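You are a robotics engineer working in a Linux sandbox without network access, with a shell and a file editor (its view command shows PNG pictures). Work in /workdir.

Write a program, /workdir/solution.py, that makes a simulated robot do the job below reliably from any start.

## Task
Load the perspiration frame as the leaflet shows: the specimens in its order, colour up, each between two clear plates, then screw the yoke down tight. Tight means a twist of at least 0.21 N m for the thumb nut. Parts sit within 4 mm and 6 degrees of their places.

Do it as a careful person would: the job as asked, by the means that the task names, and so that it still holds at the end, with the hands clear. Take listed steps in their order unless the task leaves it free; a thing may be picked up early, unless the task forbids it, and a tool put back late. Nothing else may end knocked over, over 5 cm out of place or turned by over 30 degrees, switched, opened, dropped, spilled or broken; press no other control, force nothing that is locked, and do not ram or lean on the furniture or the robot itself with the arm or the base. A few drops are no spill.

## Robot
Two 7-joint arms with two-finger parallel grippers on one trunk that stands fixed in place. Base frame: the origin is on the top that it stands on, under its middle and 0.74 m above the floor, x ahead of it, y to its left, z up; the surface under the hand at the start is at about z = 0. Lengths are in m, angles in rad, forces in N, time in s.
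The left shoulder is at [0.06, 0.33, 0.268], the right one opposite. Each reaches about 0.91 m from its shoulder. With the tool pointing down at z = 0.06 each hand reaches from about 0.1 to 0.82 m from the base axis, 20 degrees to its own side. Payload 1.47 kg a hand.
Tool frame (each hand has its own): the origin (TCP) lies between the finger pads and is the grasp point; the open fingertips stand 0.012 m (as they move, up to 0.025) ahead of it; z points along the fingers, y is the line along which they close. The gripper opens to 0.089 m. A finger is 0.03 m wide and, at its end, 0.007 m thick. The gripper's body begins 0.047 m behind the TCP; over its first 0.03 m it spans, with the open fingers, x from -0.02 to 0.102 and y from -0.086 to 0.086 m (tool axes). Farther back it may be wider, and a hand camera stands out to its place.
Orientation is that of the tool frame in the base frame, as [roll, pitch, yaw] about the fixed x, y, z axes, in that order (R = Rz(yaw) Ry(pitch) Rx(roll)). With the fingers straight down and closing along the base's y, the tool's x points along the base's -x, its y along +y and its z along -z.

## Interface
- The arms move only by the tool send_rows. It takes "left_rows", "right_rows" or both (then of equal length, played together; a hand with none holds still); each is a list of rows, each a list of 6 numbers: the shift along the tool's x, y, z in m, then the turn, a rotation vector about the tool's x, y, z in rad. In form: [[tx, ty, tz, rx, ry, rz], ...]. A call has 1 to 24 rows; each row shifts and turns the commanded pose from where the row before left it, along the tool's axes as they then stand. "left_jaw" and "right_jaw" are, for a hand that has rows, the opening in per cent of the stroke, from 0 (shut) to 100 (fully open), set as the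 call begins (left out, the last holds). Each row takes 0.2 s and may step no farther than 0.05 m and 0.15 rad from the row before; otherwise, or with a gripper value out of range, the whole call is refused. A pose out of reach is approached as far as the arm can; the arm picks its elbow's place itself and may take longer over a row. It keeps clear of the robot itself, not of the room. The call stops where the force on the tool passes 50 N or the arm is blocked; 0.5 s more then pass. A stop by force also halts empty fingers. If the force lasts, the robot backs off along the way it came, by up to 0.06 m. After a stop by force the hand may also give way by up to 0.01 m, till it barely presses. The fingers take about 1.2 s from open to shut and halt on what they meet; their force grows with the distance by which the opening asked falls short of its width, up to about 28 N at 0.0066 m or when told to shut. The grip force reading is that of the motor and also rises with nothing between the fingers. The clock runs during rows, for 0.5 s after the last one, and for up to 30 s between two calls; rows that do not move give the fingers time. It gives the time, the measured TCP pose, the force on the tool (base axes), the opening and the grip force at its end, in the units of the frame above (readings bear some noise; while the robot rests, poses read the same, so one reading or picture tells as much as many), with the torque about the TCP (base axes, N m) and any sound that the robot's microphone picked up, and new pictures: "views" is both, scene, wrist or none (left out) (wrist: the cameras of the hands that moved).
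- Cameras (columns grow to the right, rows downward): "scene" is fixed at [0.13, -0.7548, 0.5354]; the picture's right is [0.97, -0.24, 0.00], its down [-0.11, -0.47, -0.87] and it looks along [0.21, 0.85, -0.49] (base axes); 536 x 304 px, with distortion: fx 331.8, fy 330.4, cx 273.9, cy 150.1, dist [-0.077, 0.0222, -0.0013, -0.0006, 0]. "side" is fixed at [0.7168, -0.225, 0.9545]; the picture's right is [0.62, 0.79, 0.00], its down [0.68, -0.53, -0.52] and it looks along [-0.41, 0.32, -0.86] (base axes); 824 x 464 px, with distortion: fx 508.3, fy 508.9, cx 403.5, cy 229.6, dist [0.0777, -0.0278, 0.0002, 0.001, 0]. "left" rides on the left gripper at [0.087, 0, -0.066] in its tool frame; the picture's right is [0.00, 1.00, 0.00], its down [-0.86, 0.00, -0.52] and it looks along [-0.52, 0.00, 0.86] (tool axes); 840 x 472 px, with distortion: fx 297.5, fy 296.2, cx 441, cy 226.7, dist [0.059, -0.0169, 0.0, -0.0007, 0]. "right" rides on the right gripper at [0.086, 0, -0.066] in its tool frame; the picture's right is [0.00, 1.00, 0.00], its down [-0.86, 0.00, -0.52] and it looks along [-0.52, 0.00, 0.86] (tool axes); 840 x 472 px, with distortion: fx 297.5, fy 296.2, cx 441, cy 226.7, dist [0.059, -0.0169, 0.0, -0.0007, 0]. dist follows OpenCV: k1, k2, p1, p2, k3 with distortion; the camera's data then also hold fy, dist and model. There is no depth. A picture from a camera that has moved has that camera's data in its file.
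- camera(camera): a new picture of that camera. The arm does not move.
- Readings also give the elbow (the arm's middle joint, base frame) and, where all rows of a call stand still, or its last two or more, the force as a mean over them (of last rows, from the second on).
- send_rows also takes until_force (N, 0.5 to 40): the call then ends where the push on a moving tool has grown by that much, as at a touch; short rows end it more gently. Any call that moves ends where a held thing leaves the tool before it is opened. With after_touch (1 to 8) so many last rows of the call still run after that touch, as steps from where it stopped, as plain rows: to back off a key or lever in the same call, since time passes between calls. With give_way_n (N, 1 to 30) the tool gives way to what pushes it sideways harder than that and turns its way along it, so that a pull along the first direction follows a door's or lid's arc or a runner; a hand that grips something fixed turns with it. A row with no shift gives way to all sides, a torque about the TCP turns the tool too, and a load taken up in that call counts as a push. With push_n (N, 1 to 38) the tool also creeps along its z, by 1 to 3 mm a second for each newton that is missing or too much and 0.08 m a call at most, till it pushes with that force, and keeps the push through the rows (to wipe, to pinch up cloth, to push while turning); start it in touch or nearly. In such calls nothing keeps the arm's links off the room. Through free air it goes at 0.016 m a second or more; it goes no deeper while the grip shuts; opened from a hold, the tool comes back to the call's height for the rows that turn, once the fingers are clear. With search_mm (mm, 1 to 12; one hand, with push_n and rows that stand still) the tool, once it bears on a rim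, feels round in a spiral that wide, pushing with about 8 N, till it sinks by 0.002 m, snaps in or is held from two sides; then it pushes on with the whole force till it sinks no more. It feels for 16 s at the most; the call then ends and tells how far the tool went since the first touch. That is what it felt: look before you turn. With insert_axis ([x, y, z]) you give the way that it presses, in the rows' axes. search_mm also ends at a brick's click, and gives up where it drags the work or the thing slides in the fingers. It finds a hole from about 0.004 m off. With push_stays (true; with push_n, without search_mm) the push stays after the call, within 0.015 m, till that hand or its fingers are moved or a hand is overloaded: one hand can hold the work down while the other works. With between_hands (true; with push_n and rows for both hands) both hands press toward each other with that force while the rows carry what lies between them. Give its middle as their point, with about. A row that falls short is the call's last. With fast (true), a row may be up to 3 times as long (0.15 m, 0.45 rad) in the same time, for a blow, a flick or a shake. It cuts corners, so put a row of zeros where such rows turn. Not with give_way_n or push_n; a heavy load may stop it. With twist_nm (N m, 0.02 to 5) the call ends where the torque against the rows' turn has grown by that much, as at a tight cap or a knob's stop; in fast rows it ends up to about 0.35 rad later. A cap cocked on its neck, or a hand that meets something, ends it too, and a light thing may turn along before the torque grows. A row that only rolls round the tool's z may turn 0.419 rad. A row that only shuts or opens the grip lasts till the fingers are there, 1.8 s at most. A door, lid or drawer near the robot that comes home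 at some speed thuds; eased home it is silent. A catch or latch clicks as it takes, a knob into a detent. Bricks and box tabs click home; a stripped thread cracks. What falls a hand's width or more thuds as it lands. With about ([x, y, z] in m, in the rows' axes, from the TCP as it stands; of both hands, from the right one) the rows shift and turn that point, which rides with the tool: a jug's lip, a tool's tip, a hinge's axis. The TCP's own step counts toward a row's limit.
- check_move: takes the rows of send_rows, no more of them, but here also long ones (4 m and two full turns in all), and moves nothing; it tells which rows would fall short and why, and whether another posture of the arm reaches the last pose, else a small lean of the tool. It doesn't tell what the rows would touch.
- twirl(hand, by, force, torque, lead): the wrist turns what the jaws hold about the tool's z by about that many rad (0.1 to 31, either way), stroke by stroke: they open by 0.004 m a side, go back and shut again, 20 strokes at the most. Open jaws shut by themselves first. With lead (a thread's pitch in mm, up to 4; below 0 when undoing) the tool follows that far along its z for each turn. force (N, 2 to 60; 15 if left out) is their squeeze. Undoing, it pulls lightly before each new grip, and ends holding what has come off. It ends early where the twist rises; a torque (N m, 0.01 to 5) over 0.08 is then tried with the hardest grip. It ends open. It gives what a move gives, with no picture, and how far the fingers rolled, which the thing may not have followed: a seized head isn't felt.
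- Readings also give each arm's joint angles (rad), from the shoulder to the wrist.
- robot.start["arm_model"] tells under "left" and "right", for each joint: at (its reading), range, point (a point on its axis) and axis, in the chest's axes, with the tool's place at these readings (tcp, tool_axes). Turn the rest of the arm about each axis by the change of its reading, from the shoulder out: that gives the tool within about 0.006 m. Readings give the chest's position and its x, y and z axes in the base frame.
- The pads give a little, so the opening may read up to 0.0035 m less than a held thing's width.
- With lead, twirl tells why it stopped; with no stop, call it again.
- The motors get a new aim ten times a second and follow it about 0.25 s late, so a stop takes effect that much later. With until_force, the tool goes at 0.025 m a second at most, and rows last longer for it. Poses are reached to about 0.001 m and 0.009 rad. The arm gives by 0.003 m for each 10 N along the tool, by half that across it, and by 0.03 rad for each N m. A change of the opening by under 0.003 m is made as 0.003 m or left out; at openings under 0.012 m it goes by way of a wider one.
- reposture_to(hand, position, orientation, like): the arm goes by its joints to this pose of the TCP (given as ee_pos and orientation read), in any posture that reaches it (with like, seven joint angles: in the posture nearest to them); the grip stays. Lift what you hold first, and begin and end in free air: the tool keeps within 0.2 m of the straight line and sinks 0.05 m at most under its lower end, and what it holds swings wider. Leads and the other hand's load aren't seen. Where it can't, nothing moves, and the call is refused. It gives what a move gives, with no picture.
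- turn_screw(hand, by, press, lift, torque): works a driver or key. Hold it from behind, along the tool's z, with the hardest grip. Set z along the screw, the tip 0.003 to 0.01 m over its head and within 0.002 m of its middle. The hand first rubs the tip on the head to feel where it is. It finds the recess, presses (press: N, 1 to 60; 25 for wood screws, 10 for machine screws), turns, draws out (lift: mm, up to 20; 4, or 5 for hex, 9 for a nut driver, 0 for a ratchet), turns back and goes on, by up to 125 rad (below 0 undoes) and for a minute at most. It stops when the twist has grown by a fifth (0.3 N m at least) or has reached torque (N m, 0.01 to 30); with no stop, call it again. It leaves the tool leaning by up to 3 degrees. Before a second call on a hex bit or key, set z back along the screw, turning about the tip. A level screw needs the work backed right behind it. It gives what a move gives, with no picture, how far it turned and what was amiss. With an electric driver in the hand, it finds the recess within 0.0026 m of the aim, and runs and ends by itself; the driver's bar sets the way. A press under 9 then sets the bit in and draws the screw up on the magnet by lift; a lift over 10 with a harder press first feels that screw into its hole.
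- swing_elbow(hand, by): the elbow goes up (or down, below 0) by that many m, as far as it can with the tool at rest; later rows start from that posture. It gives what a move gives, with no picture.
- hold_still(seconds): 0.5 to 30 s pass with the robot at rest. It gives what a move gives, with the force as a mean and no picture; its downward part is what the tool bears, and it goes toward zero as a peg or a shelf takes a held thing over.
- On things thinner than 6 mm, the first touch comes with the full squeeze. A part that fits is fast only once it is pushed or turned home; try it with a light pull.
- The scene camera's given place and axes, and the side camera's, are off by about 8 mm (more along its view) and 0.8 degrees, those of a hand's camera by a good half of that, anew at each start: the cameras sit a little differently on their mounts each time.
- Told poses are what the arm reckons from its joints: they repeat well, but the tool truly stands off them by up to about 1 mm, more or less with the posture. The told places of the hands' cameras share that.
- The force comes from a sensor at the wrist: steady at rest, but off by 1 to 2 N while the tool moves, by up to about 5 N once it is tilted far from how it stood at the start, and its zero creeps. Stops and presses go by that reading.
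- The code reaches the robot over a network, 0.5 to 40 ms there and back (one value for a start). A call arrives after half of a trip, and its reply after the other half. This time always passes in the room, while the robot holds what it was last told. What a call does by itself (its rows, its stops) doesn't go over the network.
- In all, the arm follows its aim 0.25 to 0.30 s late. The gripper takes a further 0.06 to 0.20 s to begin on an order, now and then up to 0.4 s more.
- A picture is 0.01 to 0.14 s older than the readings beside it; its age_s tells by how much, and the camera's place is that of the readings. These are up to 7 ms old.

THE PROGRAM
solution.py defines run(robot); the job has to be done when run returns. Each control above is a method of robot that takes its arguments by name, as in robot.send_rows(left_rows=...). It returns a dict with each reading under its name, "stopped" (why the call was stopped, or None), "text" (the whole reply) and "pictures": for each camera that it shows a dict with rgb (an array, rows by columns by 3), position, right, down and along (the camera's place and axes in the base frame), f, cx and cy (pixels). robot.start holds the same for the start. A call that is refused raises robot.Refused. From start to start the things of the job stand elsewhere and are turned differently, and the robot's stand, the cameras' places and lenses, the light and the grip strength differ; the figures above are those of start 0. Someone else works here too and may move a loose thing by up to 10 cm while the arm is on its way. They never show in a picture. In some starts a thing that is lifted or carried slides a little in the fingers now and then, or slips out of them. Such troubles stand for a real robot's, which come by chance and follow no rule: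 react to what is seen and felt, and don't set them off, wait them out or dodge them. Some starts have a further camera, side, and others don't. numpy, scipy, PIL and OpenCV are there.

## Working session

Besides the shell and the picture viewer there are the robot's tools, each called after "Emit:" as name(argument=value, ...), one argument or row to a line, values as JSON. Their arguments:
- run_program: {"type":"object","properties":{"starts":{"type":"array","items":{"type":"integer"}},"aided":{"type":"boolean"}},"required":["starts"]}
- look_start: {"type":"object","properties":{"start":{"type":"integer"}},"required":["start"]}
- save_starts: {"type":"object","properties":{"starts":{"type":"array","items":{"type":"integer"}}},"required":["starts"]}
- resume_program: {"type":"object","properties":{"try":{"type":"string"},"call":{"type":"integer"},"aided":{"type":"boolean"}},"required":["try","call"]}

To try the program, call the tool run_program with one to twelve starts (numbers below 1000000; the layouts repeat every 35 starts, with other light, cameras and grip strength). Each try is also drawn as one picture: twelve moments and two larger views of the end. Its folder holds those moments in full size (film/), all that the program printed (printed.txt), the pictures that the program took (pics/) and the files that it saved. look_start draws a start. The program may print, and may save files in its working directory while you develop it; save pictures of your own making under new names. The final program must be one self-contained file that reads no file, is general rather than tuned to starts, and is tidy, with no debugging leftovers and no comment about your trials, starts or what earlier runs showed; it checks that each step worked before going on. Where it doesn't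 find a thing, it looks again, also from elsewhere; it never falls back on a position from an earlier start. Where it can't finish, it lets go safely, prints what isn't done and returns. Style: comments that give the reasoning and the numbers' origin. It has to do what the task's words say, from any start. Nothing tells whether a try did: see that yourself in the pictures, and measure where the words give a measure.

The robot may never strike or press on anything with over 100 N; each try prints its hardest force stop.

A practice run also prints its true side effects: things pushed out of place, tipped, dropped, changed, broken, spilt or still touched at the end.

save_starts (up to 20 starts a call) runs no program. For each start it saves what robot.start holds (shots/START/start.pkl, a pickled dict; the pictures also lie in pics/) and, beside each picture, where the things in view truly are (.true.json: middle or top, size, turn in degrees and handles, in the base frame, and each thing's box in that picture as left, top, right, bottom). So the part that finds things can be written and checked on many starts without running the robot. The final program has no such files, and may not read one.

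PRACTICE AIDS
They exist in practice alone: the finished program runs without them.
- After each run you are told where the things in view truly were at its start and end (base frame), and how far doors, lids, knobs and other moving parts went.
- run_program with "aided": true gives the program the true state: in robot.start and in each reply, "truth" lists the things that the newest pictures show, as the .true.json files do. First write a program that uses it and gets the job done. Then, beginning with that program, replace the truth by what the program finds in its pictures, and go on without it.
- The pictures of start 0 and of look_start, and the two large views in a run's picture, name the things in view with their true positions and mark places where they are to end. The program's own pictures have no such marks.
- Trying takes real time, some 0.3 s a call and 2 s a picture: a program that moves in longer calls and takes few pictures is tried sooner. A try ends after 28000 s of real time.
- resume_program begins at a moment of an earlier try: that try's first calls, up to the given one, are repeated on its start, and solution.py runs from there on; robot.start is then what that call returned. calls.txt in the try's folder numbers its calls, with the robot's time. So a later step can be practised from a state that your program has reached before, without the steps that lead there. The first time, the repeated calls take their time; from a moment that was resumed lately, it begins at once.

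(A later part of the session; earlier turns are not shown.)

```bash
cd /workdir; sed -n 1,432p dev/p3_job.py
```

```text
# ----------------------------------------------------------------------------------------------
# The job
# ----------------------------------------------------------------------------------------------
SURE = 0.55                  # this share of an outline on edges is a fit; chance gives a third
SPARE_GAP = 0.014            # leaves a finger 7 mm to the part and more to its neighbours
SQUEEZE = 0.008              # over the 6.6 mm that give the full grip
TRAIL = 0.15                 # the frame follows a stud like a trailer of this length
SNUG = 0.05                  # N m, for a nut that just bears
TIGHT = 0.27, 0.23           # a quarter more than is asked; a tenth more if the grip is weak


def nut_turns(x):
    """Headings for the hand at a stud, first those that put the camera over the frame."""
    return [turn + np.pi * (x < 0) for turn in (0, 0.5, -0.5, 1.0, -1.0, 1.5, -1.5)]


def on_edge(point, yaw, lean, gap):
    """The pose of a leaning hand that has the edge of its fingertips, the one away from the
    camera, at a point."""
    tool = hand_pose(0, 0, 0, yaw, lean)
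    return shifted(tool, *(point - apply(tool, (-0.015, 0, fingertip(gap)))))


def pinch(part, turn, along=0.0, roll=0.0, pitch=0.0, lean=0.0):
    """The tool's pose for a pinch across a part, by default square to it and at its middle.
    The fingertips come just under a thin part on its rails, and stay clear of the top and of
    what a part will be set on. A hand that leans (its camera on top) bites with the corner of
    its pads, so it reaches up to 5 mm deeper, and has the middle of that bite on the part's."""
    kind = part.kind
    tips = {PLATE: -0.0005, PRESSURE_PLATE: 0.0, YOKE: 0.001, NUT: 0.005}.get(kind, -0.001)
    tips -= abs(np.sin(roll)) * kind.width / 2 + abs(np.sin(pitch)) * 0.01 + min(lean / 60, 0.005)
    edge = (0.015 * (1 - lean / 0.8), 0, max(tips, 0.0005 - part.place[2]))
    return (part.pose @ nudge((*along * direction(turn), 0, roll, pitch, 0)) @ flat_pose(0, 0, 0, turn)
            @ on_edge(edge, 0, -lean, kind.width))


def drawn_back(tool, distance):
    return tool @ make_pose((0, 0, -distance))


def way_down(arm, tool):
    """The poses by which the hand comes to a pinch: from above, and at last along its axis."""
    near = drawn_back(tool, 0.03)
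    return [arm.over(near, max(TRAVEL_Z, tool[2, 3] + 0.07)), near, tool]


class Job:
    def __init__(self, robot):
        self.robot, self.pilot = robot, Pilot(robot)
        self.wanted = dict(KIT)     # how many of each kind are still lying about
        self.parts = []             # those of them whose place is known
        self.top = Top()
        self.first_seen = None      # the frame as it stood when the top was first mapped
        self.frame = None           # the frame's pose
        self.confirmed = False      # whether that was just checked from above
        self.moves = 0              # how often it has been slid to a roomier place
        self.plan = []              # the kinds that go into it, from the bottom up
        self.laid = []              # those that are in it
        self.shoves = 0             # how often a specimen has been slid about on the stack
        self.tries = 0              # pinches that have failed since the last good one
        self.nuts = {}              # for each stud with a nut on it, the angle screwed so far
        self.tight = False

    def level(self, count):
        """The height of the stack's first so many parts."""
        return FRAME.thickness + sum(BOSS_TOP if kind is PRESSURE_PLATE else kind.thickness
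                                     for kind in self.laid[:count])

    @property
    def stack(self):
        return self.level(len(self.laid))

    @property
    def deck(self):
        """The height of the topmost plate's face."""
        plates = [n for n, kind in enumerate(self.laid) if kind in (PLATE, PRESSURE_PLATE)]
        return self.level(plates[-1]) + self.laid[plates[-1]].thickness if plates else self.level(0)

    def load_boxes(self, frame):
        """The corners of what is in the frame."""
        boxes = [corners(PLATE.length + 0.002, PLATE.width + 0.002, FRAME.thickness, self.deck)]
        if YOKE in self.laid:
            boxes.append(corners(YOKE.length, YOKE.width + 0.002, self.stack - YOKE.thickness,
                                 self.stack))
        boxes += [corners(NUT.length, NUT.width, self.stack, STUD_TOP + NUT.thickness) + (x, 0, 0)
                  for x in self.nuts]
        return [apply(frame, box) for box in boxes]

    def ground(self, points, parts=()):
        """The height of what is known to lie under some points."""
        heights = np.zeros(points.shape[:-1])
        for part, top in [(Part(FRAME, self.frame), FRAME.thickness),
                          (Part(PLATE, self.frame), self.deck),
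                          *((part, part.place[2] + part.kind.thickness) for part in parts)]:
            heights = np.maximum(heights, top * part.covers(points, -0.001))
        return heights

    # ---- looking

    def look(self, arm):
        return View(arm, self.robot.camera(camera=arm.side)["pictures"][arm.side])

    def look_around(self, x, y):
        """Four pictures all round from each hand. Until the wall is known the elbows stay
        upright, and only the last joint turns."""
        arms = sorted(self.pilot.arms, key=lambda arm: arm.outward * arm.pose[1, 3])
        views = []
        for arm in arms:
            self.pilot.run(arm, [at_height(arm.pose, 0.38)], gap=STROKE)
            joints = arm.postures(hand_pose(x, arm.outward * y, 0.38, np.pi))[0]
            for angle in np.copysign(1, arm.joints[6]) * np.array([2.4, 0.8, -0.8, -2.4]):
                joints[6] = angle
                arm.swing_to(joints)
                views.append(self.look(arm))
        return views

    def views_of(self, arm, point, height=0.27):
        """Views of a place from three sides, each from 0.09 m off or as near to that as the
        arm gets with ease. The hand leans so that the place shows clear of the fingers."""
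        for side in heading(arm.pose) + np.array([0, 2.1, -2.1]):
            options = []
            for z, change in itertools.product((height, 0.38), (0, 0.5, -0.5)):
                radius, bearing = arm.polar(point[:2] - 0.09 * direction(side + change))
                eye = np.r_[arm.around(np.clip(radius, 0.22, 0.6), bearing), z]
                x, y = (point - eye)[:2]
                lean = np.arctan2(np.hypot(x, y), z) - 0.4
                options.append([arm.with_eye_at(eye, np.arctan2(y, x), min(lean, 0.45))])
            try:
                self.go(arm, options, STROKE)
            except NoWay:
                continue
            view = self.look(arm)
            hide_leaflet(view, self.pilot.leaflet)
            yield view

    def handiest(self, point):
        return min(self.pilot.arms, key=lambda arm: self.strain(arm, point) + 0.5 * (
            not arm.calibrated) + np.linalg.norm(arm.pose[:3, 3] - point))

    def note(self, view, middle, reach):
        """Bring the list of parts up to date with a view."""
        hide_leaflet(view, self.pilot.leaflet)
        for box in self.load_boxes(self.frame) if self.laid else []:
            view.hide(box)
        seen = find_parts(view, [kind for kind in KIT if self.wanted[kind]], middle, reach)
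        for part in seen:       # a look from far aside counts for less
            part.score -= np.hypot(*(part.place - view.camera[:3, 3])[:2])
        for part in self.parts:
            part.score -= 0.01  # and so does an older one
        self.parts = distinct(self.parts + [part for part in seen if self.frame is None
                                            or not Part(FRAME, self.frame).covers(part.place)])

    def known(self, kind):
        """The parts of a kind to choose from. What has fallen comes first, and foremost what
        has fallen on the frame."""
        parts = [part for part in self.parts if part.kind is kind]
        fallen = [part for part in parts if part.fallen]
        return ([part for part in fallen if Part(FRAME, self.frame).covers(part.place, 0.02)]
                or fallen or parts[:self.wanted[kind]])

    def hunt(self, kind, near=None):
        """Look over the top from one place after another, until a part of a kind is known."""
        places = [np.array([x, y, 0]) for x in (0.3, 0.55, 0.75) for y in (0, 0.3, -0.3, 0.6, -0.6)]
        places = [p for p in places if apply(inverse(self.pilot.leaflet), p)[0] < 0.1]
        if near is not None:
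            places = [near] + sorted(places, key=lambda p: np.linalg.norm(p - near))
        for place in places:
            if self.known(kind):
                break
            log('  NOTE hunt', kind.name, place)  #DBG
            for view in itertools.islice(self.views_of(self.handiest(place), place, 0.35), 1):
                self.note(view, place, 0.4)
                if kind in SPECIMENS and not self.known(kind):
                    for back in find_parts(view, [BACK], place, 0.4)[:1]:
                        self.find_fallen(kind, back.place, [back.pose])
        if not self.known(kind):
            raise Missing(f"no {kind.name} is to be seen")

    def survey(self):
        """Find the leaflet, the frame and the parts."""
        views = []
        for x, y in ((0.40, 0.27), (0.48, 0.20), (0.34, 0.30)):
            views += self.look_around(x, y)
            for arm in self.pilot.arms:
                grey = top_colour([view for view in views if view.arm is arm])
                arm.cast, arm.shade = arm.cast + grey - grey.mean(), grey.mean()
            leaflet = find_leaflet(views)
            if leaflet is not None:
                break
        else:
            raise Missing("the leaflet is not to be seen")
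        self.pilot.set_room(leaflet)
        self.top.update(views, np.zeros(3), 1.3)
        for view in views:
            self.note(view, view.camera[:3, 3] - 0.12 * view.tool[:3, 0], 0.48)
        log('survey', leaflet[:2, 3], [(k.name, len(self.known(k))) for k in KIT if len(self.known(k)) < KIT[k]])  #DBG
        self.hunt(FRAME)
        self.first_seen = self.known(FRAME)[0]
        self.frame, self.wanted[FRAME] = self.first_seen.pose, 0
        self.parts = [part for part in self.parts if part.kind is not FRAME]

    def read_leaflet(self):
        """Face the page from the front, leaning so that it lies clear of the fingers. Returns the
        specimens' order."""
        leaflet, views = self.pilot.leaflet, []
        for before, aside, z, lean in ((0.06, -0.05, 0.36, 0.45), (0.0, -0.08, 0.34, 0.3),
                                       (0.06, 0.05, 0.38, 0.6), (0.12, 0.0, 0.36, 0.3)):
            options = [[leaflet @ hand_pose(-before, aside, z, turn, lean)]
                       for turn in (0, 0.3, -0.3)]
            for arm in sorted(self.pilot.arms,
                              key=lambda arm: abs(arm.polar(options[0][0][:3, 3])[0] - 0.5)):
                try:
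                    self.go(arm, options)
                except NoWay:
                    continue
                views.append(self.look(arm))
                order = read_order(views, leaflet)
                if order:
                    return order
                break
        raise Missing("the leaflet's order can't be read")

    def frames_in(self, view):
        """What may be the frame: it can have been moved by 0.1 m since it was last seen."""
        return [part.pose for part in find_parts(view, [FRAME], self.frame[:3, 3], 0.24)
                if np.linalg.norm(part.place - self.frame[:3, 3]) < 0.13]

    def calibrate(self, arm):
        """Find where the camera truly sits on the tool, from views of the frame with the hand
        turned far apart. The camera stands over the frame, so that no side of it shows."""
        for _ in range(3):
            views, poses = [], []
            bearing = arm.polar(self.frame[:3, 3])[1]
            sweep = np.copysign(1, wrap(heading(arm.pose) - bearing))
            for turn, z, lean, back in ((1.3, 0.27, -0.3, 0), (2.5, 0.21, -0.38, 0),
                                        (3.8, 0.23, -0.1, 0.07), (5.0, 0.25, -0.2, 0.03)):
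                yaws = bearing + sweep * turn + np.array([0, 0.4, -0.4, 0.8, -0.8])
                eyes = [np.r_[self.frame[:2, 3] - back * direction(yaw), z] for yaw in yaws]
                try:
                    self.go(arm, [[arm.with_eye_at(*way, lean)] for way in zip(eyes, yaws)], STROKE)
                except NoWay:
                    continue
                view = self.look(arm)
                for guess in self.frames_in(view)[:1] or [self.frame]:
                    for box in self.load_boxes(guess) if self.laid else []:
                        view.hide(box)
                    # Along its line of sight, the camera may be 20 mm from its told place.
                    sight = (view.camera - guess)[:3, 3] / view.camera[2, 3]
                    fits = [measure(view, FRAME, shifted(guess, *rise * sight),
                                    (.007, .007, .006, 0, 0, .05), (0, 0, 0, .015, .015, 0))
                            for rise in (0, 0.012, -0.012, 0.024, -0.024)]
                    pose, support = max(fits, key=lambda fit: fit[1])
                    log('  calib', support, six(pose))  #DBG
                    if support > SURE:
                        views.append(view)
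                        poses.append(pose)
                        self.frame = flat_pose(*pose[:2, 3], 0, heading(pose)
                                               + np.pi * (pose[:3, 0] @ self.frame[:3, 0] < 0))
            if len(views) >= 3:
                mount, frame, misfit = fit_mount(arm, views, poses)
                log('calibrated', arm.side, misfit, six(inverse(arm.mount) @ mount), six(frame))  #DBG
                if misfit < 1.2:
                    arm.mount, arm.calibrated = mount, True
                    self.set_frame(frame)
                    return
        raise Trouble(f"the {arm.side} camera can't be calibrated")

    def set_frame(self, pose):
        """The frame looks the same from both ends; its studs keep their names."""
        self.frame = pose @ flat_pose(0, 0, 0, np.pi * (pose[:3, 0] @ self.frame[:3, 0] < 0))

    def check_frame(self, *views, guess=None, reach=0.006):
        """Measure the frame anew, in the view that shows it best. Returns whether it is about
        where it is thought to be. Its height is left a little free, for the arm's own error."""
        guess = at_height(self.frame if guess is None else guess, 0)
        fits = [measure(view.without(self.load_boxes(guess)), FRAME, guess,
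                        (reach, reach, 0, 0, 0, 7 * reach), (0, 0, .002, 0, 0, 0)) for view in views]
        frame, support = max(fits, key=lambda fit: fit[1], default=(guess, 0))
        log('  frame', round(support, 2), six(inverse(self.frame) @ frame)[[0, 1, 2, 5]], truth=(FRAME, frame))  #DBG
        sure = support > SURE + 0.1     # its load has edges that run close to its own
        if sure:
            self.set_frame(frame)
        return sure

    def find_frame(self):
        """Look for the frame from above, with an empty hand."""
        for view in self.views_of(self.handiest(self.frame[:3, 3]), self.frame[:3, 3], 0.3):
            for guess in [self.frame] + self.frames_in(view):
                if self.check_frame(view, guess=guess, reach=0.015):
                    self.confirmed = True
                    return
        raise Trouble("the frame is not to be seen")

    def find_fallen(self, kind, place, hints=()):
        """Find a part that may lie anyhow round a place, and put it first on the list."""
        views = list(self.views_of(self.handiest(place), place))
        if len(views) > 1:
            self.top.update(views, place, 0.2)
        others = [part.box for part in self.parts if part.kind is kind]
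        hints, by_frame = list(hints), np.linalg.norm((place - self.frame[:3, 3])[:2]) < 0.25
        if by_frame:
            self.check_frame(*views)
            seats = [(0, 0, self.stack)]
            if kind is NUT:
                seats = [(x, 0, STUD_TOP - LEAD_IN) for x in (STUD_X, -STUD_X) if x not in self.nuts]
            hints += [self.frame @ make_pose(seat) for seat in seats]
        if kind is PLATE and self.laid:
            others += self.load_boxes(self.frame)
        elif kind is NUT:
            others += self.load_boxes(self.frame)[2:]
        elif kind is PRESSURE_PLATE:
            others.append(Part(FRAME, self.frame).box)
        part = locate(views, kind, place, others, self.ground, hints)
        if kind in SPECIMENS and part.score < FOUND:
            back = locate(views, BACK, place, [], self.ground, hints)
            part = Part(kind, back.pose, back.score, fallen=True, overturned=True)
        elif kind is NUT:
            if part.pose[2, 2] > np.cos(0.35):      # so small a disc shows its tilt no better
                part.pose = flat_pose(*part.place, heading(self.frame))
            part = part.score < LIES and on_its_rim(views, part.place) or part
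        log('  RECOVER', part.look.name, round(part.score, 2), six(inverse(self.frame) @ part.pose)[:3], np.degrees(np.arcsin(part.pose[2, :2])).round(), truth=(kind, part.pose)); dump(self)  #DBG
        if kind is PLATE and by_frame and (part.score < FOUND or self.is_seated(part, 0.01)):
            # One clear plate on another hardly shows, so that is settled by touch.
            rise = self.feel_stack()
            if abs(rise - PLATE.thickness) < PLATE.thickness / 2:
                part = Part(PLATE, hints[-1], 2 * FOUND, fallen=True)
            else:
                part.score = 2 * FOUND * (rise > PLATE.thickness)
        if part.score < FOUND:
            for view in views:
                self.note(view, place, 0.35)
        else:
            self.parts.insert(0, part)
            return part
        return None

    def is_seated(self, part, within=0.003):
        """Whether a part lies in its place on top of the stack."""
        seat = self.frame @ make_pose((0, 0, self.stack))
        turn = wrap(2 * (heading(part.pose) - heading(seat))) / 2
        return (np.linalg.norm(part.place - seat[:3, 3]) < within and abs(turn) < 20 * within
                and part.pose[2, 2] > np.cos(20 * within))

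    def feel_stack(self):
        """Touch the middle of the stack with shut fingers. Returns how much higher it is than
        what has been laid."""
        arm = min(self.pilot.arms, key=lambda arm: self.strain(arm, self.frame[:3, 3]))
        tools = [self.frame @ hand_pose(0, 0, self.stack + fingertip(0), turn) for turn in (0, np.pi)]
        tool = tools[self.go(arm, [[at_height(tool, TRAVEL_Z), tool] for tool in tools], 0.0)]
        arm.feel_down(shifted(tool, z=0.012), 0.004)
        arm.feel_down(shifted(tool, z=0.001), 0.001)
        rise = (arm.pose - tool)[2, 3]
        log('  RECOVER felt', round(1000 * rise, 1))  #DBG
        self.lift(arm)
        return rise

    # ---- moving

    def go(self, arm, options, gap=None):
        self.pilot.park(self.pilot.other(arm))
        return self.pilot.go(arm, options, gap)

    def strain(self, arm, point):
        """How awkward a place is for an arm; 0 in its easy ring. Close to the column the elbow
        stands behind the shoulder, and the robot may turn it upright though a wall is there."""
        radius, bearing = arm.polar(point)
        crossing = self.pilot.other(arm).polar(point)[0] < 0.25
        elbow = np.r_[arm.around(0.8 * (radius - 0.43), bearing), 0.5, 0.085]
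        cramped = self.pilot.room_clearance(elbow[None], elbow[None]) < -0.01
        return ((radius < NEAR) + 10 * max(0, NEAR - radius) + 100 * max(0, radius - FAR)
                + 0.4 * crossing + 3 * cramped)

    def serves(self, arm):
        """Whether an arm is fit to work at the frame. If not, it passes its parts to the other."""
        own, others = (self.strain(one, self.frame[:3, 3]) for one in (arm, self.pilot.other(arm)))
        return own < 1 or own <= others

    def go_to_turn(self, arm, ways, gap=None):
        """Take one of some ways down to a stud, where the wrist has room for a long stroke."""
        for stroke in (2.6, 1.3):
            half, whole = (nudge((0, 0, 0, 0, 0, stroke * share)) for share in (0.5, 1))
            with contextlib.suppress(NoWay):
                return self.go(arm, [[above, low, low @ half, low @ whole, above @ whole]
                                     for above, low in ways], gap)
        return self.go(arm, ways, gap)

    def elbow_room(self, tool, gap):
        """How far the hand keeps from the frame's pins and studs, and what is on the studs."""
        balls = hand_balls(inverse(self.frame) @ tool, gap)
        rods = [((x, y, 0), (x, y, PIN_TOP), 0.004) for x in (PIN_X, -PIN_X) for y in (PIN_Y, -PIN_Y)]
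        rods += [((x, 0, 0), (x, 0, STUD_TOP), NUT.width / 2 if x in self.nuts else 0.004)
                 for x in (STUD_X, -STUD_X)]
        if YOKE in self.laid:
            rods.append(((-0.07, 0, self.stack - 0.01), (0.07, 0, self.stack - 0.01), 0.012))
        return min(rod_clearance(balls, *rod) for rod in rods)

    def lift(self, arm, z=TRAVEL_Z):
        """Bring a hand up: straight out of the frame, and slowly where a part may rub on its
        posts. At the top it draws still farther off a shoulder, to have room to turn."""
        frame, place, z = Part(FRAME, self.frame), arm.pose[:3, 3], max(z, arm.pose[2, 3])
        straight = at_height(arm.target, z if frame.covers(place) else min(z, place[2] + 0.03))
        way = [straight, arm.over(straight, z)]
        if arm.load and frame.covers(place, 0.085):
            arm.move(way, step=0.005, until_force=12)
            way = [at_height(arm.target, z)]
        self.pilot.run(arm, way + [arm.over(way[-1], z)])

    def let_go(self, arm, kind):
        arm.load = None
        arm.set_gap(kind.width + SPARE_GAP)
        self.lift(arm)

    def free_hand(self, arm):
        """Bring a hand up, empty. If it finds no way to a bare spot, it leaves its load on
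        whatever is below. With no load, it may yet be shut on a stud or a nut."""
        if arm.load:
            with contextlib.suppress(NoWay):
                self.lift(arm)
                self.set_aside(arm)
        if arm.load:
            kind = arm.load
            arm.feel_down(at_height(arm.pose, fingertip(arm.span)), 0.004)
            self.let_go(arm, kind)
            self.find_fallen(kind, arm.pose[:3, 3])
        elif arm.pose[2, 3] < TRAVEL_Z - 0.005:
            arm.set_gap(arm.gap + SPARE_GAP)
            self.lift(arm)

    # ---- picking up
```

```bash
cd /workdir; sed -n 433,872p dev/p3_job.py
```

```text
    def holds_for(self, part):
        """Groups of ways to pinch a part (the arguments of pinch), the best first. One that has
        fallen is pinched wherever both fingers get a bite of it. The hand then needn't follow its
        tilt all the way, since the pads hold at 30 degrees to its sides. After failed tries the
        order is shuffled a little. Close to a column or the frame, only a lean makes room for the
        wrist, and far out on the top it adds to the reach."""
        kind, gap = part.kind, part.kind.width + SPARE_GAP
        turns = np.arange(8) * np.pi / 4 if kind is NUT else (0, np.pi)
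        if kind is NUT and part.pose[2, 2] < 0.1:       # on its rim, to be tipped toward the camera
            return [[(0, 0, 0, np.pi / 2)]]
        radius = min(arm.polar(part.place)[0] for arm in self.pilot.arms)
        leaning = [[(turn, 0, 0, 0, lean) for turn in turns
                    if self.elbow_room(pinch(part, turn, lean=lean), gap) > 0.003]
                   for lean in (0.25, 0.5, 0.7, 0.9)
                   if radius < NEAR or radius > FAR and part.place[2] < RACK_TOP - 0.003]
        if not part.fallen:
            room = [min(0.01, self.elbow_room(pinch(part, turn), gap)) for turn in turns]
            return [[(turn, 0) for turn, left in zip(turns, room) if left > max(room) - 0.003],
                    *leaning]
        roll, pitch = np.arcsin(part.pose[2, 1]), -np.arcsin(part.pose[2, 0])
        shares = lambda angle: (0, 0.35, 0.7, 1) if abs(angle) > 0.09 and kind is not NUT else (0,)
        others = [other for other in self.parts if other is not part]
        tips = corners(0.03, kind.width + 0.004, 0, 0), corners(0.036, kind.width + 0.014, 0, 0)
        landing = [(x, side * (gap / 2 + y), fingertip(gap))
                   for x in (-0.012, 0, 0.012) for y in (0.001, 0.006) for side in (1, -1)]
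        ranked, dice = [], np.random.default_rng(self.tries)
        beside_frame = part.lies_flat and Part(FRAME, self.frame).covers(part.place, 0.06)
        for hold in itertools.product(turns, (0, .006, -.006) if kind is NUT else
                                      (0, .014, -.014, .03, -.03),
                                      [-roll * k for k in shares(roll) if abs(roll * k) < 0.55],
                                      [-pitch * k for k in shares(pitch)],
                                      (0, 0.5)[:1 + beside_frame]):
            tool = pinch(part, *hold)
            ends = apply(drawn_back(tool, -fingertip(kind.width)), np.vstack(tips))
            sunk = max(0, (self.ground(ends, others) - ends[:, 2]).max())
            balls = hand_balls(shifted(tool, z=sunk), gap)[:5]
            room = min(self.elbow_room(shifted(tool, z=sunk), gap),
                       (balls[:, 2] - balls[:, 3] - self.ground(balls[:, :3])).min())
            spots = apply(shifted(tool, z=sunk), landing)       # a rail may be in the fingers' way
            blocked = ((self.top.room(spots) == 0) & (spots[:, 2] < RACK_TOP)).mean()
            bite = min(kind.thickness, 0.006) - sunk
            merit = (min(bite, 0.003) / 0.003 + min(room, 0.006) / 0.004 - 4 * blocked
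                     - np.abs(hold[1:]) @ (1.2 / kind.length, 1, 0.3, 1.2) - 0.5 * (1 + tool[2, 2])
                     + dice.normal(0, 0.15 * min(self.tries, 2)))
            ranked.append((merit, hold))
        ranked.sort(key=lambda entry: -entry[0])
        log('  holds', [(round(m, 2), np.round(h, 3).tolist()) for m, h in ranked[:3]])  #DBG
        groups = []
        while ranked and len(groups) < 6:
            groups.append([hold for merit, hold in ranked[:6] if merit > ranked[0][0] - 0.5])
            del ranked[:len(groups[-1])]
        return groups[:2] + leaning + groups[2:]

    def approach(self, kind):
        """Bring the handiest arm over the handiest part of a kind. Returns the arm, the part and
        the way to pinch it."""
        def effort(choice):
            arm, part = choice
            return (self.strain(arm, part.place) + 1.2 * (not self.serves(arm))
                    + min(0.4, self.strain(arm, self.frame[:3, 3]))
                    + 0.3 * abs(arm.polar(part.place)[0] - 0.45) + 0.3 * (not arm.calibrated)
                    + 0.2 * (arm.polar(arm.pose[:3, 3])[1] * arm.outward > 0.85))

        gap = kind.width + SPARE_GAP
        choices = sorted(itertools.product(self.pilot.arms, self.known(kind)), key=effort)
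        groups = {part: self.holds_for(part) for part in self.known(kind)}
        for rank, (arm, part) in itertools.product(range(10), choices):
            holds = groups[part][rank] if rank < len(groups[part]) else []
            picks = [way_down(arm, pinch(part, *hold)) for hold in holds]
            if self.pilot.in_reach(arm, picks, gap):
                if not arm.calibrated:
                    self.calibrate(arm)
                with contextlib.suppress(NoWay):
                    return arm, part, holds[self.go(arm, picks, gap)]
        return None, None, None

    def size_up(self, arm, part, reach):
        """Measure a part that lies level under the hand. Returns whether it is still there, or
        has been made out so well from several sides that a pinch is worth a try."""
        if not part.fallen or part.lies_flat:
            view, turn = self.look(arm), 0 if part.kind is NUT else 10 * reach
            spans = (reach, reach, 0.7 * reach * (not part.fallen), 0, 0, turn)
            fits = [measure(view, look, part.pose, spans, (0, 0, 0.001, 0.02, 0.02, 0))
                    for look in ((NUT, UPTURNED_NUT) if part.kind is NUT else (part.look,))]
            pose, support = max(fits, key=lambda fit: fit[1])
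            log('  size', part.kind.name, np.round([f[1] for f in fits], 2), six(inverse(part.pose) @ pose), truth=(part.kind, pose))  #DBG
            if support > SURE and looks_like(view, part.look, pose):
                if part.kind is NUT:
                    part.overturned = support > fits[0][1]
                level = part.kind.rest if pose[2, 3] > part.kind.rest / 2 else 0.0
                part.pose = flat_pose(*pose[:2, 3], level, heading(pose))
                part.fallen |= level != part.kind.rest
                return True
        return part.score > FOUND

    def pick(self, arm, part, hold):
        """Pinch a part from just above and lift it. Returns whether the fingers have it. The
        fingertips reach down as they close, so where they may have to graze what a fallen part
        lies on, that is felt for first."""
        kind, tool = part.kind, pinch(part, *hold)
        closing, up = fingertip(kind.width) - fingertip(kind.width + SPARE_GAP), -tool[:3, 2]
        self.pilot.run(arm, [drawn_back(tool, 0.024)])
        touched = arm.feel_down(tool, 0.004, up)
        if part.fallen:
            # Amid the stack there is nothing to touch, and the next plate is only 2.4 mm lower.
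            amid = Part(PLATE, self.frame).covers(part.place) and kind not in SPECIMENS
            touched = touched or arm.feel_down(drawn_back(tool, -closing - 0.002 * (not amid)),
                                               0.001, up)
            arm.move([drawn_back(arm.target, closing - 0.0005 * touched)])
        short = (arm.pose - tool)[:3, 3] @ up
        log('  low', touched, six(inverse(tool) @ arm.pose))  #DBG
        if short < (0.003 if not part.fallen else 0.004 if part.lies_flat else 0.012):
            grip = inverse(arm.pose) @ part.pose
            roll = abs(grip[1, 2])
            arm.span = kind.width * np.sqrt(1 - roll ** 2)
            arm.set_gap(arm.span - SQUEEZE)
            if arm.holds() and arm.gap < kind.width + 0.002:
                arm.load, arm.grip = kind, grip
                if roll < 0.09 and abs(grip[0, 2]) < 0.09:      # the pads have squared it
                    arm.grip = make_pose(grip[:3, 3] * (1, 0, 1), FINGERS_DOWN[:3, :3])
                self.lift(arm, TRAVEL_Z + kind.length / 2 * np.hypot(*part.pose[2, :2]))
                if arm.holds():
                    self.tries = 0
                    return True
        log('  pick failed', arm.gap)  #DBG
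        self.let_go(arm, kind)
        return False

    def pluck(self, part):
        """Take a part that stands on a long edge by its faces, 12 mm deep, and set it aside.
        The hand follows its slant as far as the posts allow. Returns the new place."""
        kind, arm, side = part.kind, self.handiest(part.place), np.sign(part.pose[2, 1])
        gap, dice = kind.thickness + 2 * SPARE_GAP, np.random.default_rng(self.tries)
        in_line, upright = -side * np.pi / 2, np.arctan2(-part.pose[2, 1], part.pose[2, 2])
        ranked = []
        for along, roll in itertools.product((0, 0.015, -0.015, 0.03, -0.03),
                                             np.linspace(in_line, upright, 4)):
            edge = part.pose @ nudge((along, side * (kind.width / 2 - 0.012), kind.thickness / 2,
                                      roll, 0, 0))
            for tool in (edge @ hand_pose(0, 0, fingertip(0), turn) for turn in (0, np.pi)):
                merit = (min(self.elbow_room(tool, gap), 0.006) / 0.004 - 10 * abs(along)
                         - (roll - in_line) ** 2 - 2 * (roll - upright) ** 2
                         + dice.normal(0, 0.15 * min(self.tries, 2)))
                ranked.append((merit, tool))
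        ways = [way_down(arm, tool) for _, tool in sorted(ranked, key=lambda entry: -entry[0])[:6]]
        self.tries += 1
        if not arm.calibrated:
            self.calibrate(arm)
        _, near, tool = ways[self.go(arm, ways, gap)]
        self.pilot.run(arm, [near], until_force=12)
        arm.feel_down(tool, 0.004, -tool[:3, 2])
        self.parts.remove(part)
        arm.set_gap(0)
        log('  NOTE pluck', six(inverse(part.pose) @ tool), six(inverse(tool) @ arm.pose)[:3], arm.gap, arm.force)  #DBG
        face = np.sign(tool[:3, 1] @ part.pose[:3, 2]) * (-1 if part.overturned else 1)
        arm.load, arm.span = kind, kind.thickness
        arm.grip = nudge((0, 0, fingertip(0) + kind.width / 2 - 0.012, -face * np.pi / 2, 0, 0))
        self.lift(arm, TRAVEL_Z + kind.width)
        if not arm.holds():
            raise Dropped(f"the {kind.name} isn't caught by its edge")
        self.tries = 0
        return self.set_aside(arm)

    def fetch(self, kind):
        """Pick up a part, square and near its middle, with an arm that can take it to the frame.
        Any other hold only serves to lay it out better. Returns the arm."""
        last = None
        for _ in range(10):
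            self.hunt(kind, last)
            # From 45 degrees on it is taken by its faces; from 30 on, at every other try.
            if kind is not NUT and abs(self.known(kind)[0].pose[2, 1]) > (0.7, 0.5)[self.tries % 2]:
                last = self.pluck(self.known(kind)[0])
                continue
            arm, part, hold = self.approach(kind)
            if arm is None:
                self.draw_near(min(self.known(kind), key=lambda part: min(
                    self.strain(arm, part.place) for arm in self.pilot.arms)))
                continue
            # It may be moved at any time, so it is measured from above and again from close by.
            there, hindered = self.size_up(arm, part, 0.018), None
            if there:
                way, self.tries = way_down(arm, pinch(part, *hold)), self.tries + 1
                if not arm.accepts(way):        # it is closer to a column than it seemed
                    continue
                hindered = arm.move(way[:2], until_force=12)
                there = hindered or self.size_up(arm, part, 0.005)
            self.parts.remove(part)
            last = part.place
            if hindered or not there:
                self.lift(arm)
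            if not there:
                self.look_again(part)
            elif hindered or not self.pick(arm, part, hold):
                part = self.find_fallen(kind, last, [part.pose])
                for _ in range(3):
                    part = part and self.pull_clear(part)
            elif (arm.grip[2, 2] != -1 or abs(hold[1]) > kind.length / 6    # the pins leave 20 mm
                  or kind is NUT and part.place[2] > 0.003        # which way up is not known yet
                  or not self.serves(arm)):
                last = self.set_aside(arm, part.overturned)
            elif part.overturned:
                last = self.turn_over(arm)
            else:
                return arm
        raise Trouble(f"a {kind.name} can't be picked up")

    def look_again(self, part):
        """Look for a part that isn't as it was last seen: it was moved, or knocked askew."""
        log('  NOTE look again', part.kind.name)  #DBG
        for view in itertools.islice(self.views_of(self.handiest(part.place), part.place, 0.33), 1):
            self.note(view, part.place, 0.3)
        near = [other for other in self.parts if other.kind is part.kind
                and np.linalg.norm(other.place - part.place) < 0.015]
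        self.parts = [other for other in self.parts if other not in near]
        if near or len(self.known(part.kind)) < self.wanted[part.kind]:
            self.find_fallen(part.kind, part.place, [other.pose for other in near + [part]])

    def free_room(self, place):
        """How far it is from a place to the nearest thing on the top."""
        things = [part for part in self.parts] + [Part(FRAME, self.frame)]
        gaps = [np.linalg.norm(np.maximum(0, np.abs(apply(inverse(thing.pose), np.r_[place[:2], 0])[:2])
                                          - (thing.kind.length / 2, thing.kind.width / 2)))
                for thing in things]
        return min(self.top.room(place), *gaps)

    def bare_spots(self, arm, room):
        """A few places with so much bare top all round, or nearly, handy for this arm and for one
        that works at the frame."""
        servers = [one for one in self.pilot.arms if self.serves(one)]
        spots = [np.r_[arm.around(radius, bearing), 0] for radius in np.arange(0.245, 0.66, 0.0225)
                 for bearing in arm.outward * np.arange(-1.2, 1.3, 0.06)]
        rooms = [min(self.free_room(spot), room) for spot in spots]
        spots = [spot for spot, left in zip(spots, rooms) if left > max(rooms) - 0.015]
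        spots.sort(key=lambda spot: np.linalg.norm(spot - arm.pose[:3, 3]) + self.strain(arm, spot)
                   + min(2, *(self.strain(one, spot) for one in servers))
                   - 40 * min(self.free_room(spot), room))
        chosen = []
        for spot in spots:
            if len(chosen) < 5 and all(np.linalg.norm(spot - other) > 0.08 for other in chosen):
                chosen.append(spot)
        return chosen

    def put_down(self, arm, tool):
        """Lower a held part till it or the fingers touch, and let go. Returns its pose."""
        kind = arm.load
        lowest = Part(kind, tool @ arm.grip).box[:, 2].min()
        self.pilot.run(arm, [shifted(tool, z=0.025 - min(lowest, 0))])
        arm.feel_down(tool, 0.002)
        pose = arm.pose @ arm.grip
        log('  NOTE set aside', six(pose)[:3], arm.pose[2, 3])  #DBG
        arm.load = None
        arm.set_gap(kind.width + 2 * SPARE_GAP)
        return pose

    def set_aside(self, arm, overturned=False):
        """Put a held part on the bare top, where it comes to lie flat. The hand leans so as to
        hold it level, as far as the camera lets it. One that hangs from its edge is set down at
        a slant, to fall on its back. Returns the place."""
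        kind, lean = arm.load, np.clip(-np.arcsin(arm.grip[0, 2]), -0.9, 0.15)
        slant = nudge((0, 0, 0, -0.5 * int(1.2 * arm.grip[1, 2]), 0, 0))
        tools = [drawn_back(hand_pose(*spot[:2], -0.002, heading(arm.pose) + turn, lean) @ slant,
                            fingertip(arm.span))
                 for spot in self.bare_spots(arm, kind.length / 2 + 0.035)
                 for turn in (0, 1.3, -1.3)]
        tools = [tool for tool in tools if self.elbow_room(tool, STROKE) > 0.005]
        high = np.clip(arm.pose[2, 3], TRAVEL_Z, 0.2)
        tool = tools[self.go(arm, [[at_height(tool, high), tool] for tool in tools])]
        pose = self.put_down(arm, tool)
        self.lift(arm)
        flat = flat_pose(*pose[:2, 3], 0, heading(pose))
        if pose[2, 2] > np.cos(0.1) and pose[2, 3] < 0.005:
            self.parts.insert(0, Part(kind, flat, 1.0, True, overturned))
        else:
            self.find_fallen(kind, pose[:3, 3], [flat])
        return pose[:3, 3]

    def turn_over(self, arm):
        """Lay a held part on its other face. It is put down and pinched anew by the lower edge
        of the fingertips, the hand leaning as far as it can, and then the hand leans the other
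        way. That stands a specimen on end, 18 degrees past upright, to fall over; pinched 25 mm
        off its middle, it stands so high that the camera clears the top. A nut is too low for
        that, so it takes two quarter turns, and waits on its rim between the open fingers."""
        kind, ways = arm.load, []
        gap = kind.width + SPARE_GAP
        edges = [(0.025, 0, -0.925), (0.025, 0.082, 0.96)]      # ahead of the spot, height, lean
        if kind is NUT:
            edges = [(0.002, 0, -0.925), (0, 0.014, 0.55), (-0.001, 0.006, -0.925), (0, 0.014, 0.55)]
        for spot, yaw in itertools.product(self.bare_spots(arm, 0.12), np.arange(12) * np.pi / 6):
            ahead = np.r_[direction(yaw), 0]
            under_hand = spot + np.outer(np.linspace(-0.13, 0.15, 8), ahead)
            under_wrist = spot + np.outer(np.linspace(-0.25, 0.27, 8), ahead)
            room = min(0.05, *map(self.free_room, under_hand))
            if not Part(FRAME, self.frame).covers(under_wrist, 0.07).any():
                down = hand_pose(*spot[:2], fingertip(kind.width) - 0.002, yaw)
                ways.append((room, [at_height(down, TRAVEL_Z), down] + [
                    on_edge(spot + x * ahead + (0, 0, z), yaw, lean, kind.width)
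                    for x, z, lean in edges]))
        ways = [way for _, way in sorted(ways, key=lambda entry: -entry[0])[:10]]
        _, down, *turns = ways[self.go(arm, ways)]
        pose = self.put_down(arm, down)
        self.parts.insert(0, Part(kind, pose, 1.0, True, True))
        self.pilot.run(arm, [shifted(down, z=0.05), shifted(turns[0], z=0.03)], gap=gap)
        arm.feel_down(shifted(turns[0], z=-0.004), 0.002)
        arm.move([drawn_back(arm.target, fingertip(kind.width) - fingertip(gap) - 0.0005)])
        for number, (take, stand) in enumerate(zip(turns[::2], turns[1::2])):
            if number:
                self.pilot.run(arm, [take])
            log('  NOTE turn over', six(take), six(inverse(take) @ arm.pose)[:3], arm.joints, view=self.look(arm))  #DBG
            arm.set_gap(kind.width - SQUEEZE)
            log('  NOTE gap', arm.gap * 1000, arm.force)  #DBG
            if not arm.holds():
                break
            with contextlib.suppress(Trouble):      # should it slip, it is looked for all the same
                self.pilot.run(arm, [at_height(take, stand[2, 3] + 0.02), shifted(stand, z=0.012)])
                arm.feel_down(stand, 0.002)
            log('  NOTE stand', arm.gap * 1000, six(inverse(stand) @ arm.pose)[:3], arm.joints, view=self.look(arm))  #DBG
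            arm.set_gap(gap + SPARE_GAP * (kind is not NUT))
        self.lift(arm, turns[-1][2, 3] + 0.1)
        self.parts.pop(0)
        self.find_fallen(kind, pose[:3, 3])
        return pose[:3, 3]

    # ---- sliding

    def drag(self, arm, tool, goal):
        """Press the fingertips on a part with 4 N, which takes a second, and take it along. A
        leaning hand's sensor reads up to 5 N off, so what it reads in free air is added."""
        self.pilot.run(arm, [shifted(tool, z=0.018)])
        push = float(np.clip(4 + arm.force[2], 1, 12))
        if arm.feel_down(shifted(tool, z=-0.006), 0.002):
            ahead = (goal - tool)[:3, 3]        # hand and pads give by 1.5 mm
            goal = shifted(goal, *0.0015 * ahead / np.linalg.norm(ahead))
            way = between(arm.pose, at_height(goal, arm.pose[2, 3]), 0.004, 0.04)
            arm.send([STILL] * 6 + as_rows(arm.pose, way) + [STILL], push_n=push,
                     insert_axis=(-tool[2, :3]).tolist())
        log('    dragged', six(inverse(goal) @ arm.pose), arm.force)  #DBG

    def shove(self, part, goal):
        """Drag a part to a level pose, with upright fingers on its middle. Returns the arm."""
        arm, gap = self.handiest(part.place), max(0.012, part.kind.width - 0.022)
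        middle = apply(part.pose, (0, 0, part.kind.thickness)) + (0, 0, fingertip(gap))
        motion = at_height(goal, 0) @ inverse(flat_pose(*part.place[:2], 0, heading(part.pose)))
        tools = [hand_pose(*middle, heading(part.pose) + turn) for turn in (0, np.pi, 1.57, -1.57)]
        ways = [[arm.over(tool, TRAVEL_Z), tool, motion @ tool] for tool in tools
                if min(self.elbow_room(tool, gap), self.elbow_room(motion @ tool, gap)) > 0]
        log('  NOTE shove', part.kind.name, six(inverse(part.pose) @ goal), len(ways))  #DBG
        self.drag(arm, *ways[self.go(arm, ways, gap)][1:])
        self.parts.remove(part)
        self.lift(arm)
        return arm

    def pull_clear(self, part):
        """Drag a fallen part from what it leans on or lies against, if there is a way over bare
        top to where the fingers have 30 mm round it. Returns it as it is found after that."""
        frame, steps = Part(FRAME, self.frame), np.arange(-0.17, 0.17, 0.003)
        spots = part.place + list(itertools.product(steps, steps, [0]))
        things = spots[(self.top.room(spots) == 0) & ~part.covers(spots, 0.006) | frame.covers(spots)]
        beside = things[~part.covers(things)]

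        def hindrance(shift):
            swept = np.any([part.covers(beside - share * shift) for share in (0.3, 0.6, 1)], axis=0)
            strain = min(self.strain(arm, part.place + shift) for arm in self.pilot.arms)
            return (3 * swept.sum() + part.covers(things - shift, 0.03).sum()
                    + 400 * np.linalg.norm(shift) + 30 * strain + 20 * shift.any())

        shift = min((np.r_[length * direction(way), 0] for length in (0, 0.02, 0.035, 0.05, 0.07)
                     for way in np.arange(16) * np.pi / 8), key=hindrance)
        log('  NOTE pull clear', shift * 1000, round(hindrance(0 * shift)), round(hindrance(shift)))  #DBG
        if shift.any() and not frame.covers(part.place) and part.pose[2, 2] > np.cos(0.5):
            with contextlib.suppress(NoWay):
                goal = flat_pose(*(part.place + shift)[:2], 0, heading(part.pose))
                self.shove(part, goal)
                return self.find_fallen(part.kind, goal[:3, 3], [goal])
        return None

    def draw_near(self, part):
        """Slide a part that no hand can pinch toward the shoulder, along its rails if it is on
        them. A neighbour that is in the way is put aside first."""
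        kind, arm = part.kind, min(self.pilot.arms, key=lambda arm: self.strain(arm, part.place))
        if not arm.calibrated:
            self.calibrate(arm)
        self.parts.remove(part)
        part = self.find_fallen(kind, part.place, [part.pose])
        if part is None:
            return
        place, (radius, bearing) = part.place, arm.polar(part.place)
        inward, on_rails = bearing + np.pi, place[2] > RACK_TOP - 0.003
        if on_rails:
            inward += wrap(2 * (heading(part.pose) + np.pi / 2 - inward)) / 2
        way = np.outer(np.arange(0.01, 0.3, 0.002), np.r_[direction(inward), 0])
        shift = next((step for step in way if arm.polar(place + step)[0] < FAR + 0.005), None)
        if shift is None or radius < FAR - 0.02:
            raise Trouble(f"the {kind.name} is out of reach")
        for other in (other for its in KIT if its is not kind for other in self.known(its)):
            if arm.polar(other.place)[0] < radius - 0.02 and other.covers(
                    np.linspace(place, place + shift, 9), kind.width / 2 + SPARE_GAP).any():
                part.fallen = not on_rails
                self.set_aside(self.fetch(other.kind))
                return
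        self.slide(arm, part, shift, inward, on_rails)

    def slide(self, arm, part, shift, inward, on_rails):
        """A hand that leans, with its camera on top, reaches 0.87 m with the lower edge of its
        fingertips. Between the rails they hook the part's far side. Elsewhere they press on it
        and take it along, but on rails no farther than they must, since the rack comes too."""
        kind, ahead = part.kind, np.r_[direction(inward), 0]
        spot = part.place - (kind.width / 2 + 0.012) * ahead - (0, 0, 0.003)
        beyond = arm.polar(spot)[0] - 0.87
        hooks = on_rails and beyond < 0
        if hooks:
            stroke = shift + 0.008 * ahead
        else:
            spot = part.place + (0, 0, kind.thickness)
            stroke = shift = min(beyond + 0.004, 0.04) * ahead if on_rails else shift
        gap, options = 0.0 if kind is NUT else 0.02, []
        for lean in (0.5, 0.7, 0.85):
            tool = on_edge(spot, inward, -lean, gap)
            options.append([shifted(tool, *(0.03 * ahead + (0, 0, 0.1))), shifted(tool, z=0.018),
                            tool, shifted(tool, *stroke)])
        _, above, tool, goal = options[self.go(arm, options, gap)]
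        log('  NOTE slide', kind.name, hooks, shift * 1000, six(tool), arm.joints, truth=(kind, part.pose))  #DBG
        if hooks:
            self.pilot.run(arm, [above])
            arm.feel_down(tool, 0.002)
            # Leaning fingers would wedge the part down on the rails and drag the rack along, so
            # they rise a little in each short push, and back off after it.
            for pose in between(arm.pose, shifted(arm.pose, *stroke), 0.005, ROW_TURN):
                push, back = shifted(pose, z=0.0012), shifted(pose, *(-0.003 * ahead))
                arm.move([push, push, back], until_force=8)
        else:
            self.drag(arm, tool, goal)
        log('    slid', six(arm.pose)[:3], arm.force)  #DBG
        self.pilot.run(arm, [shifted(arm.pose, z=0.02),
                             shifted(arm.pose, *(0.03 * ahead + (0, 0, 0.1)))])
        carried = [other for other in self.parts if on_rails and not hooks and other.place[2] > 0.009
                   and np.linalg.norm(np.cross(other.place - part.place, ahead)) < 0.02]
        for moved in set(carried + [part]):
            moved.pose, moved.fallen, moved.score = shifted(moved.pose, *shift), False, 1.0

    # ---- making room
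```

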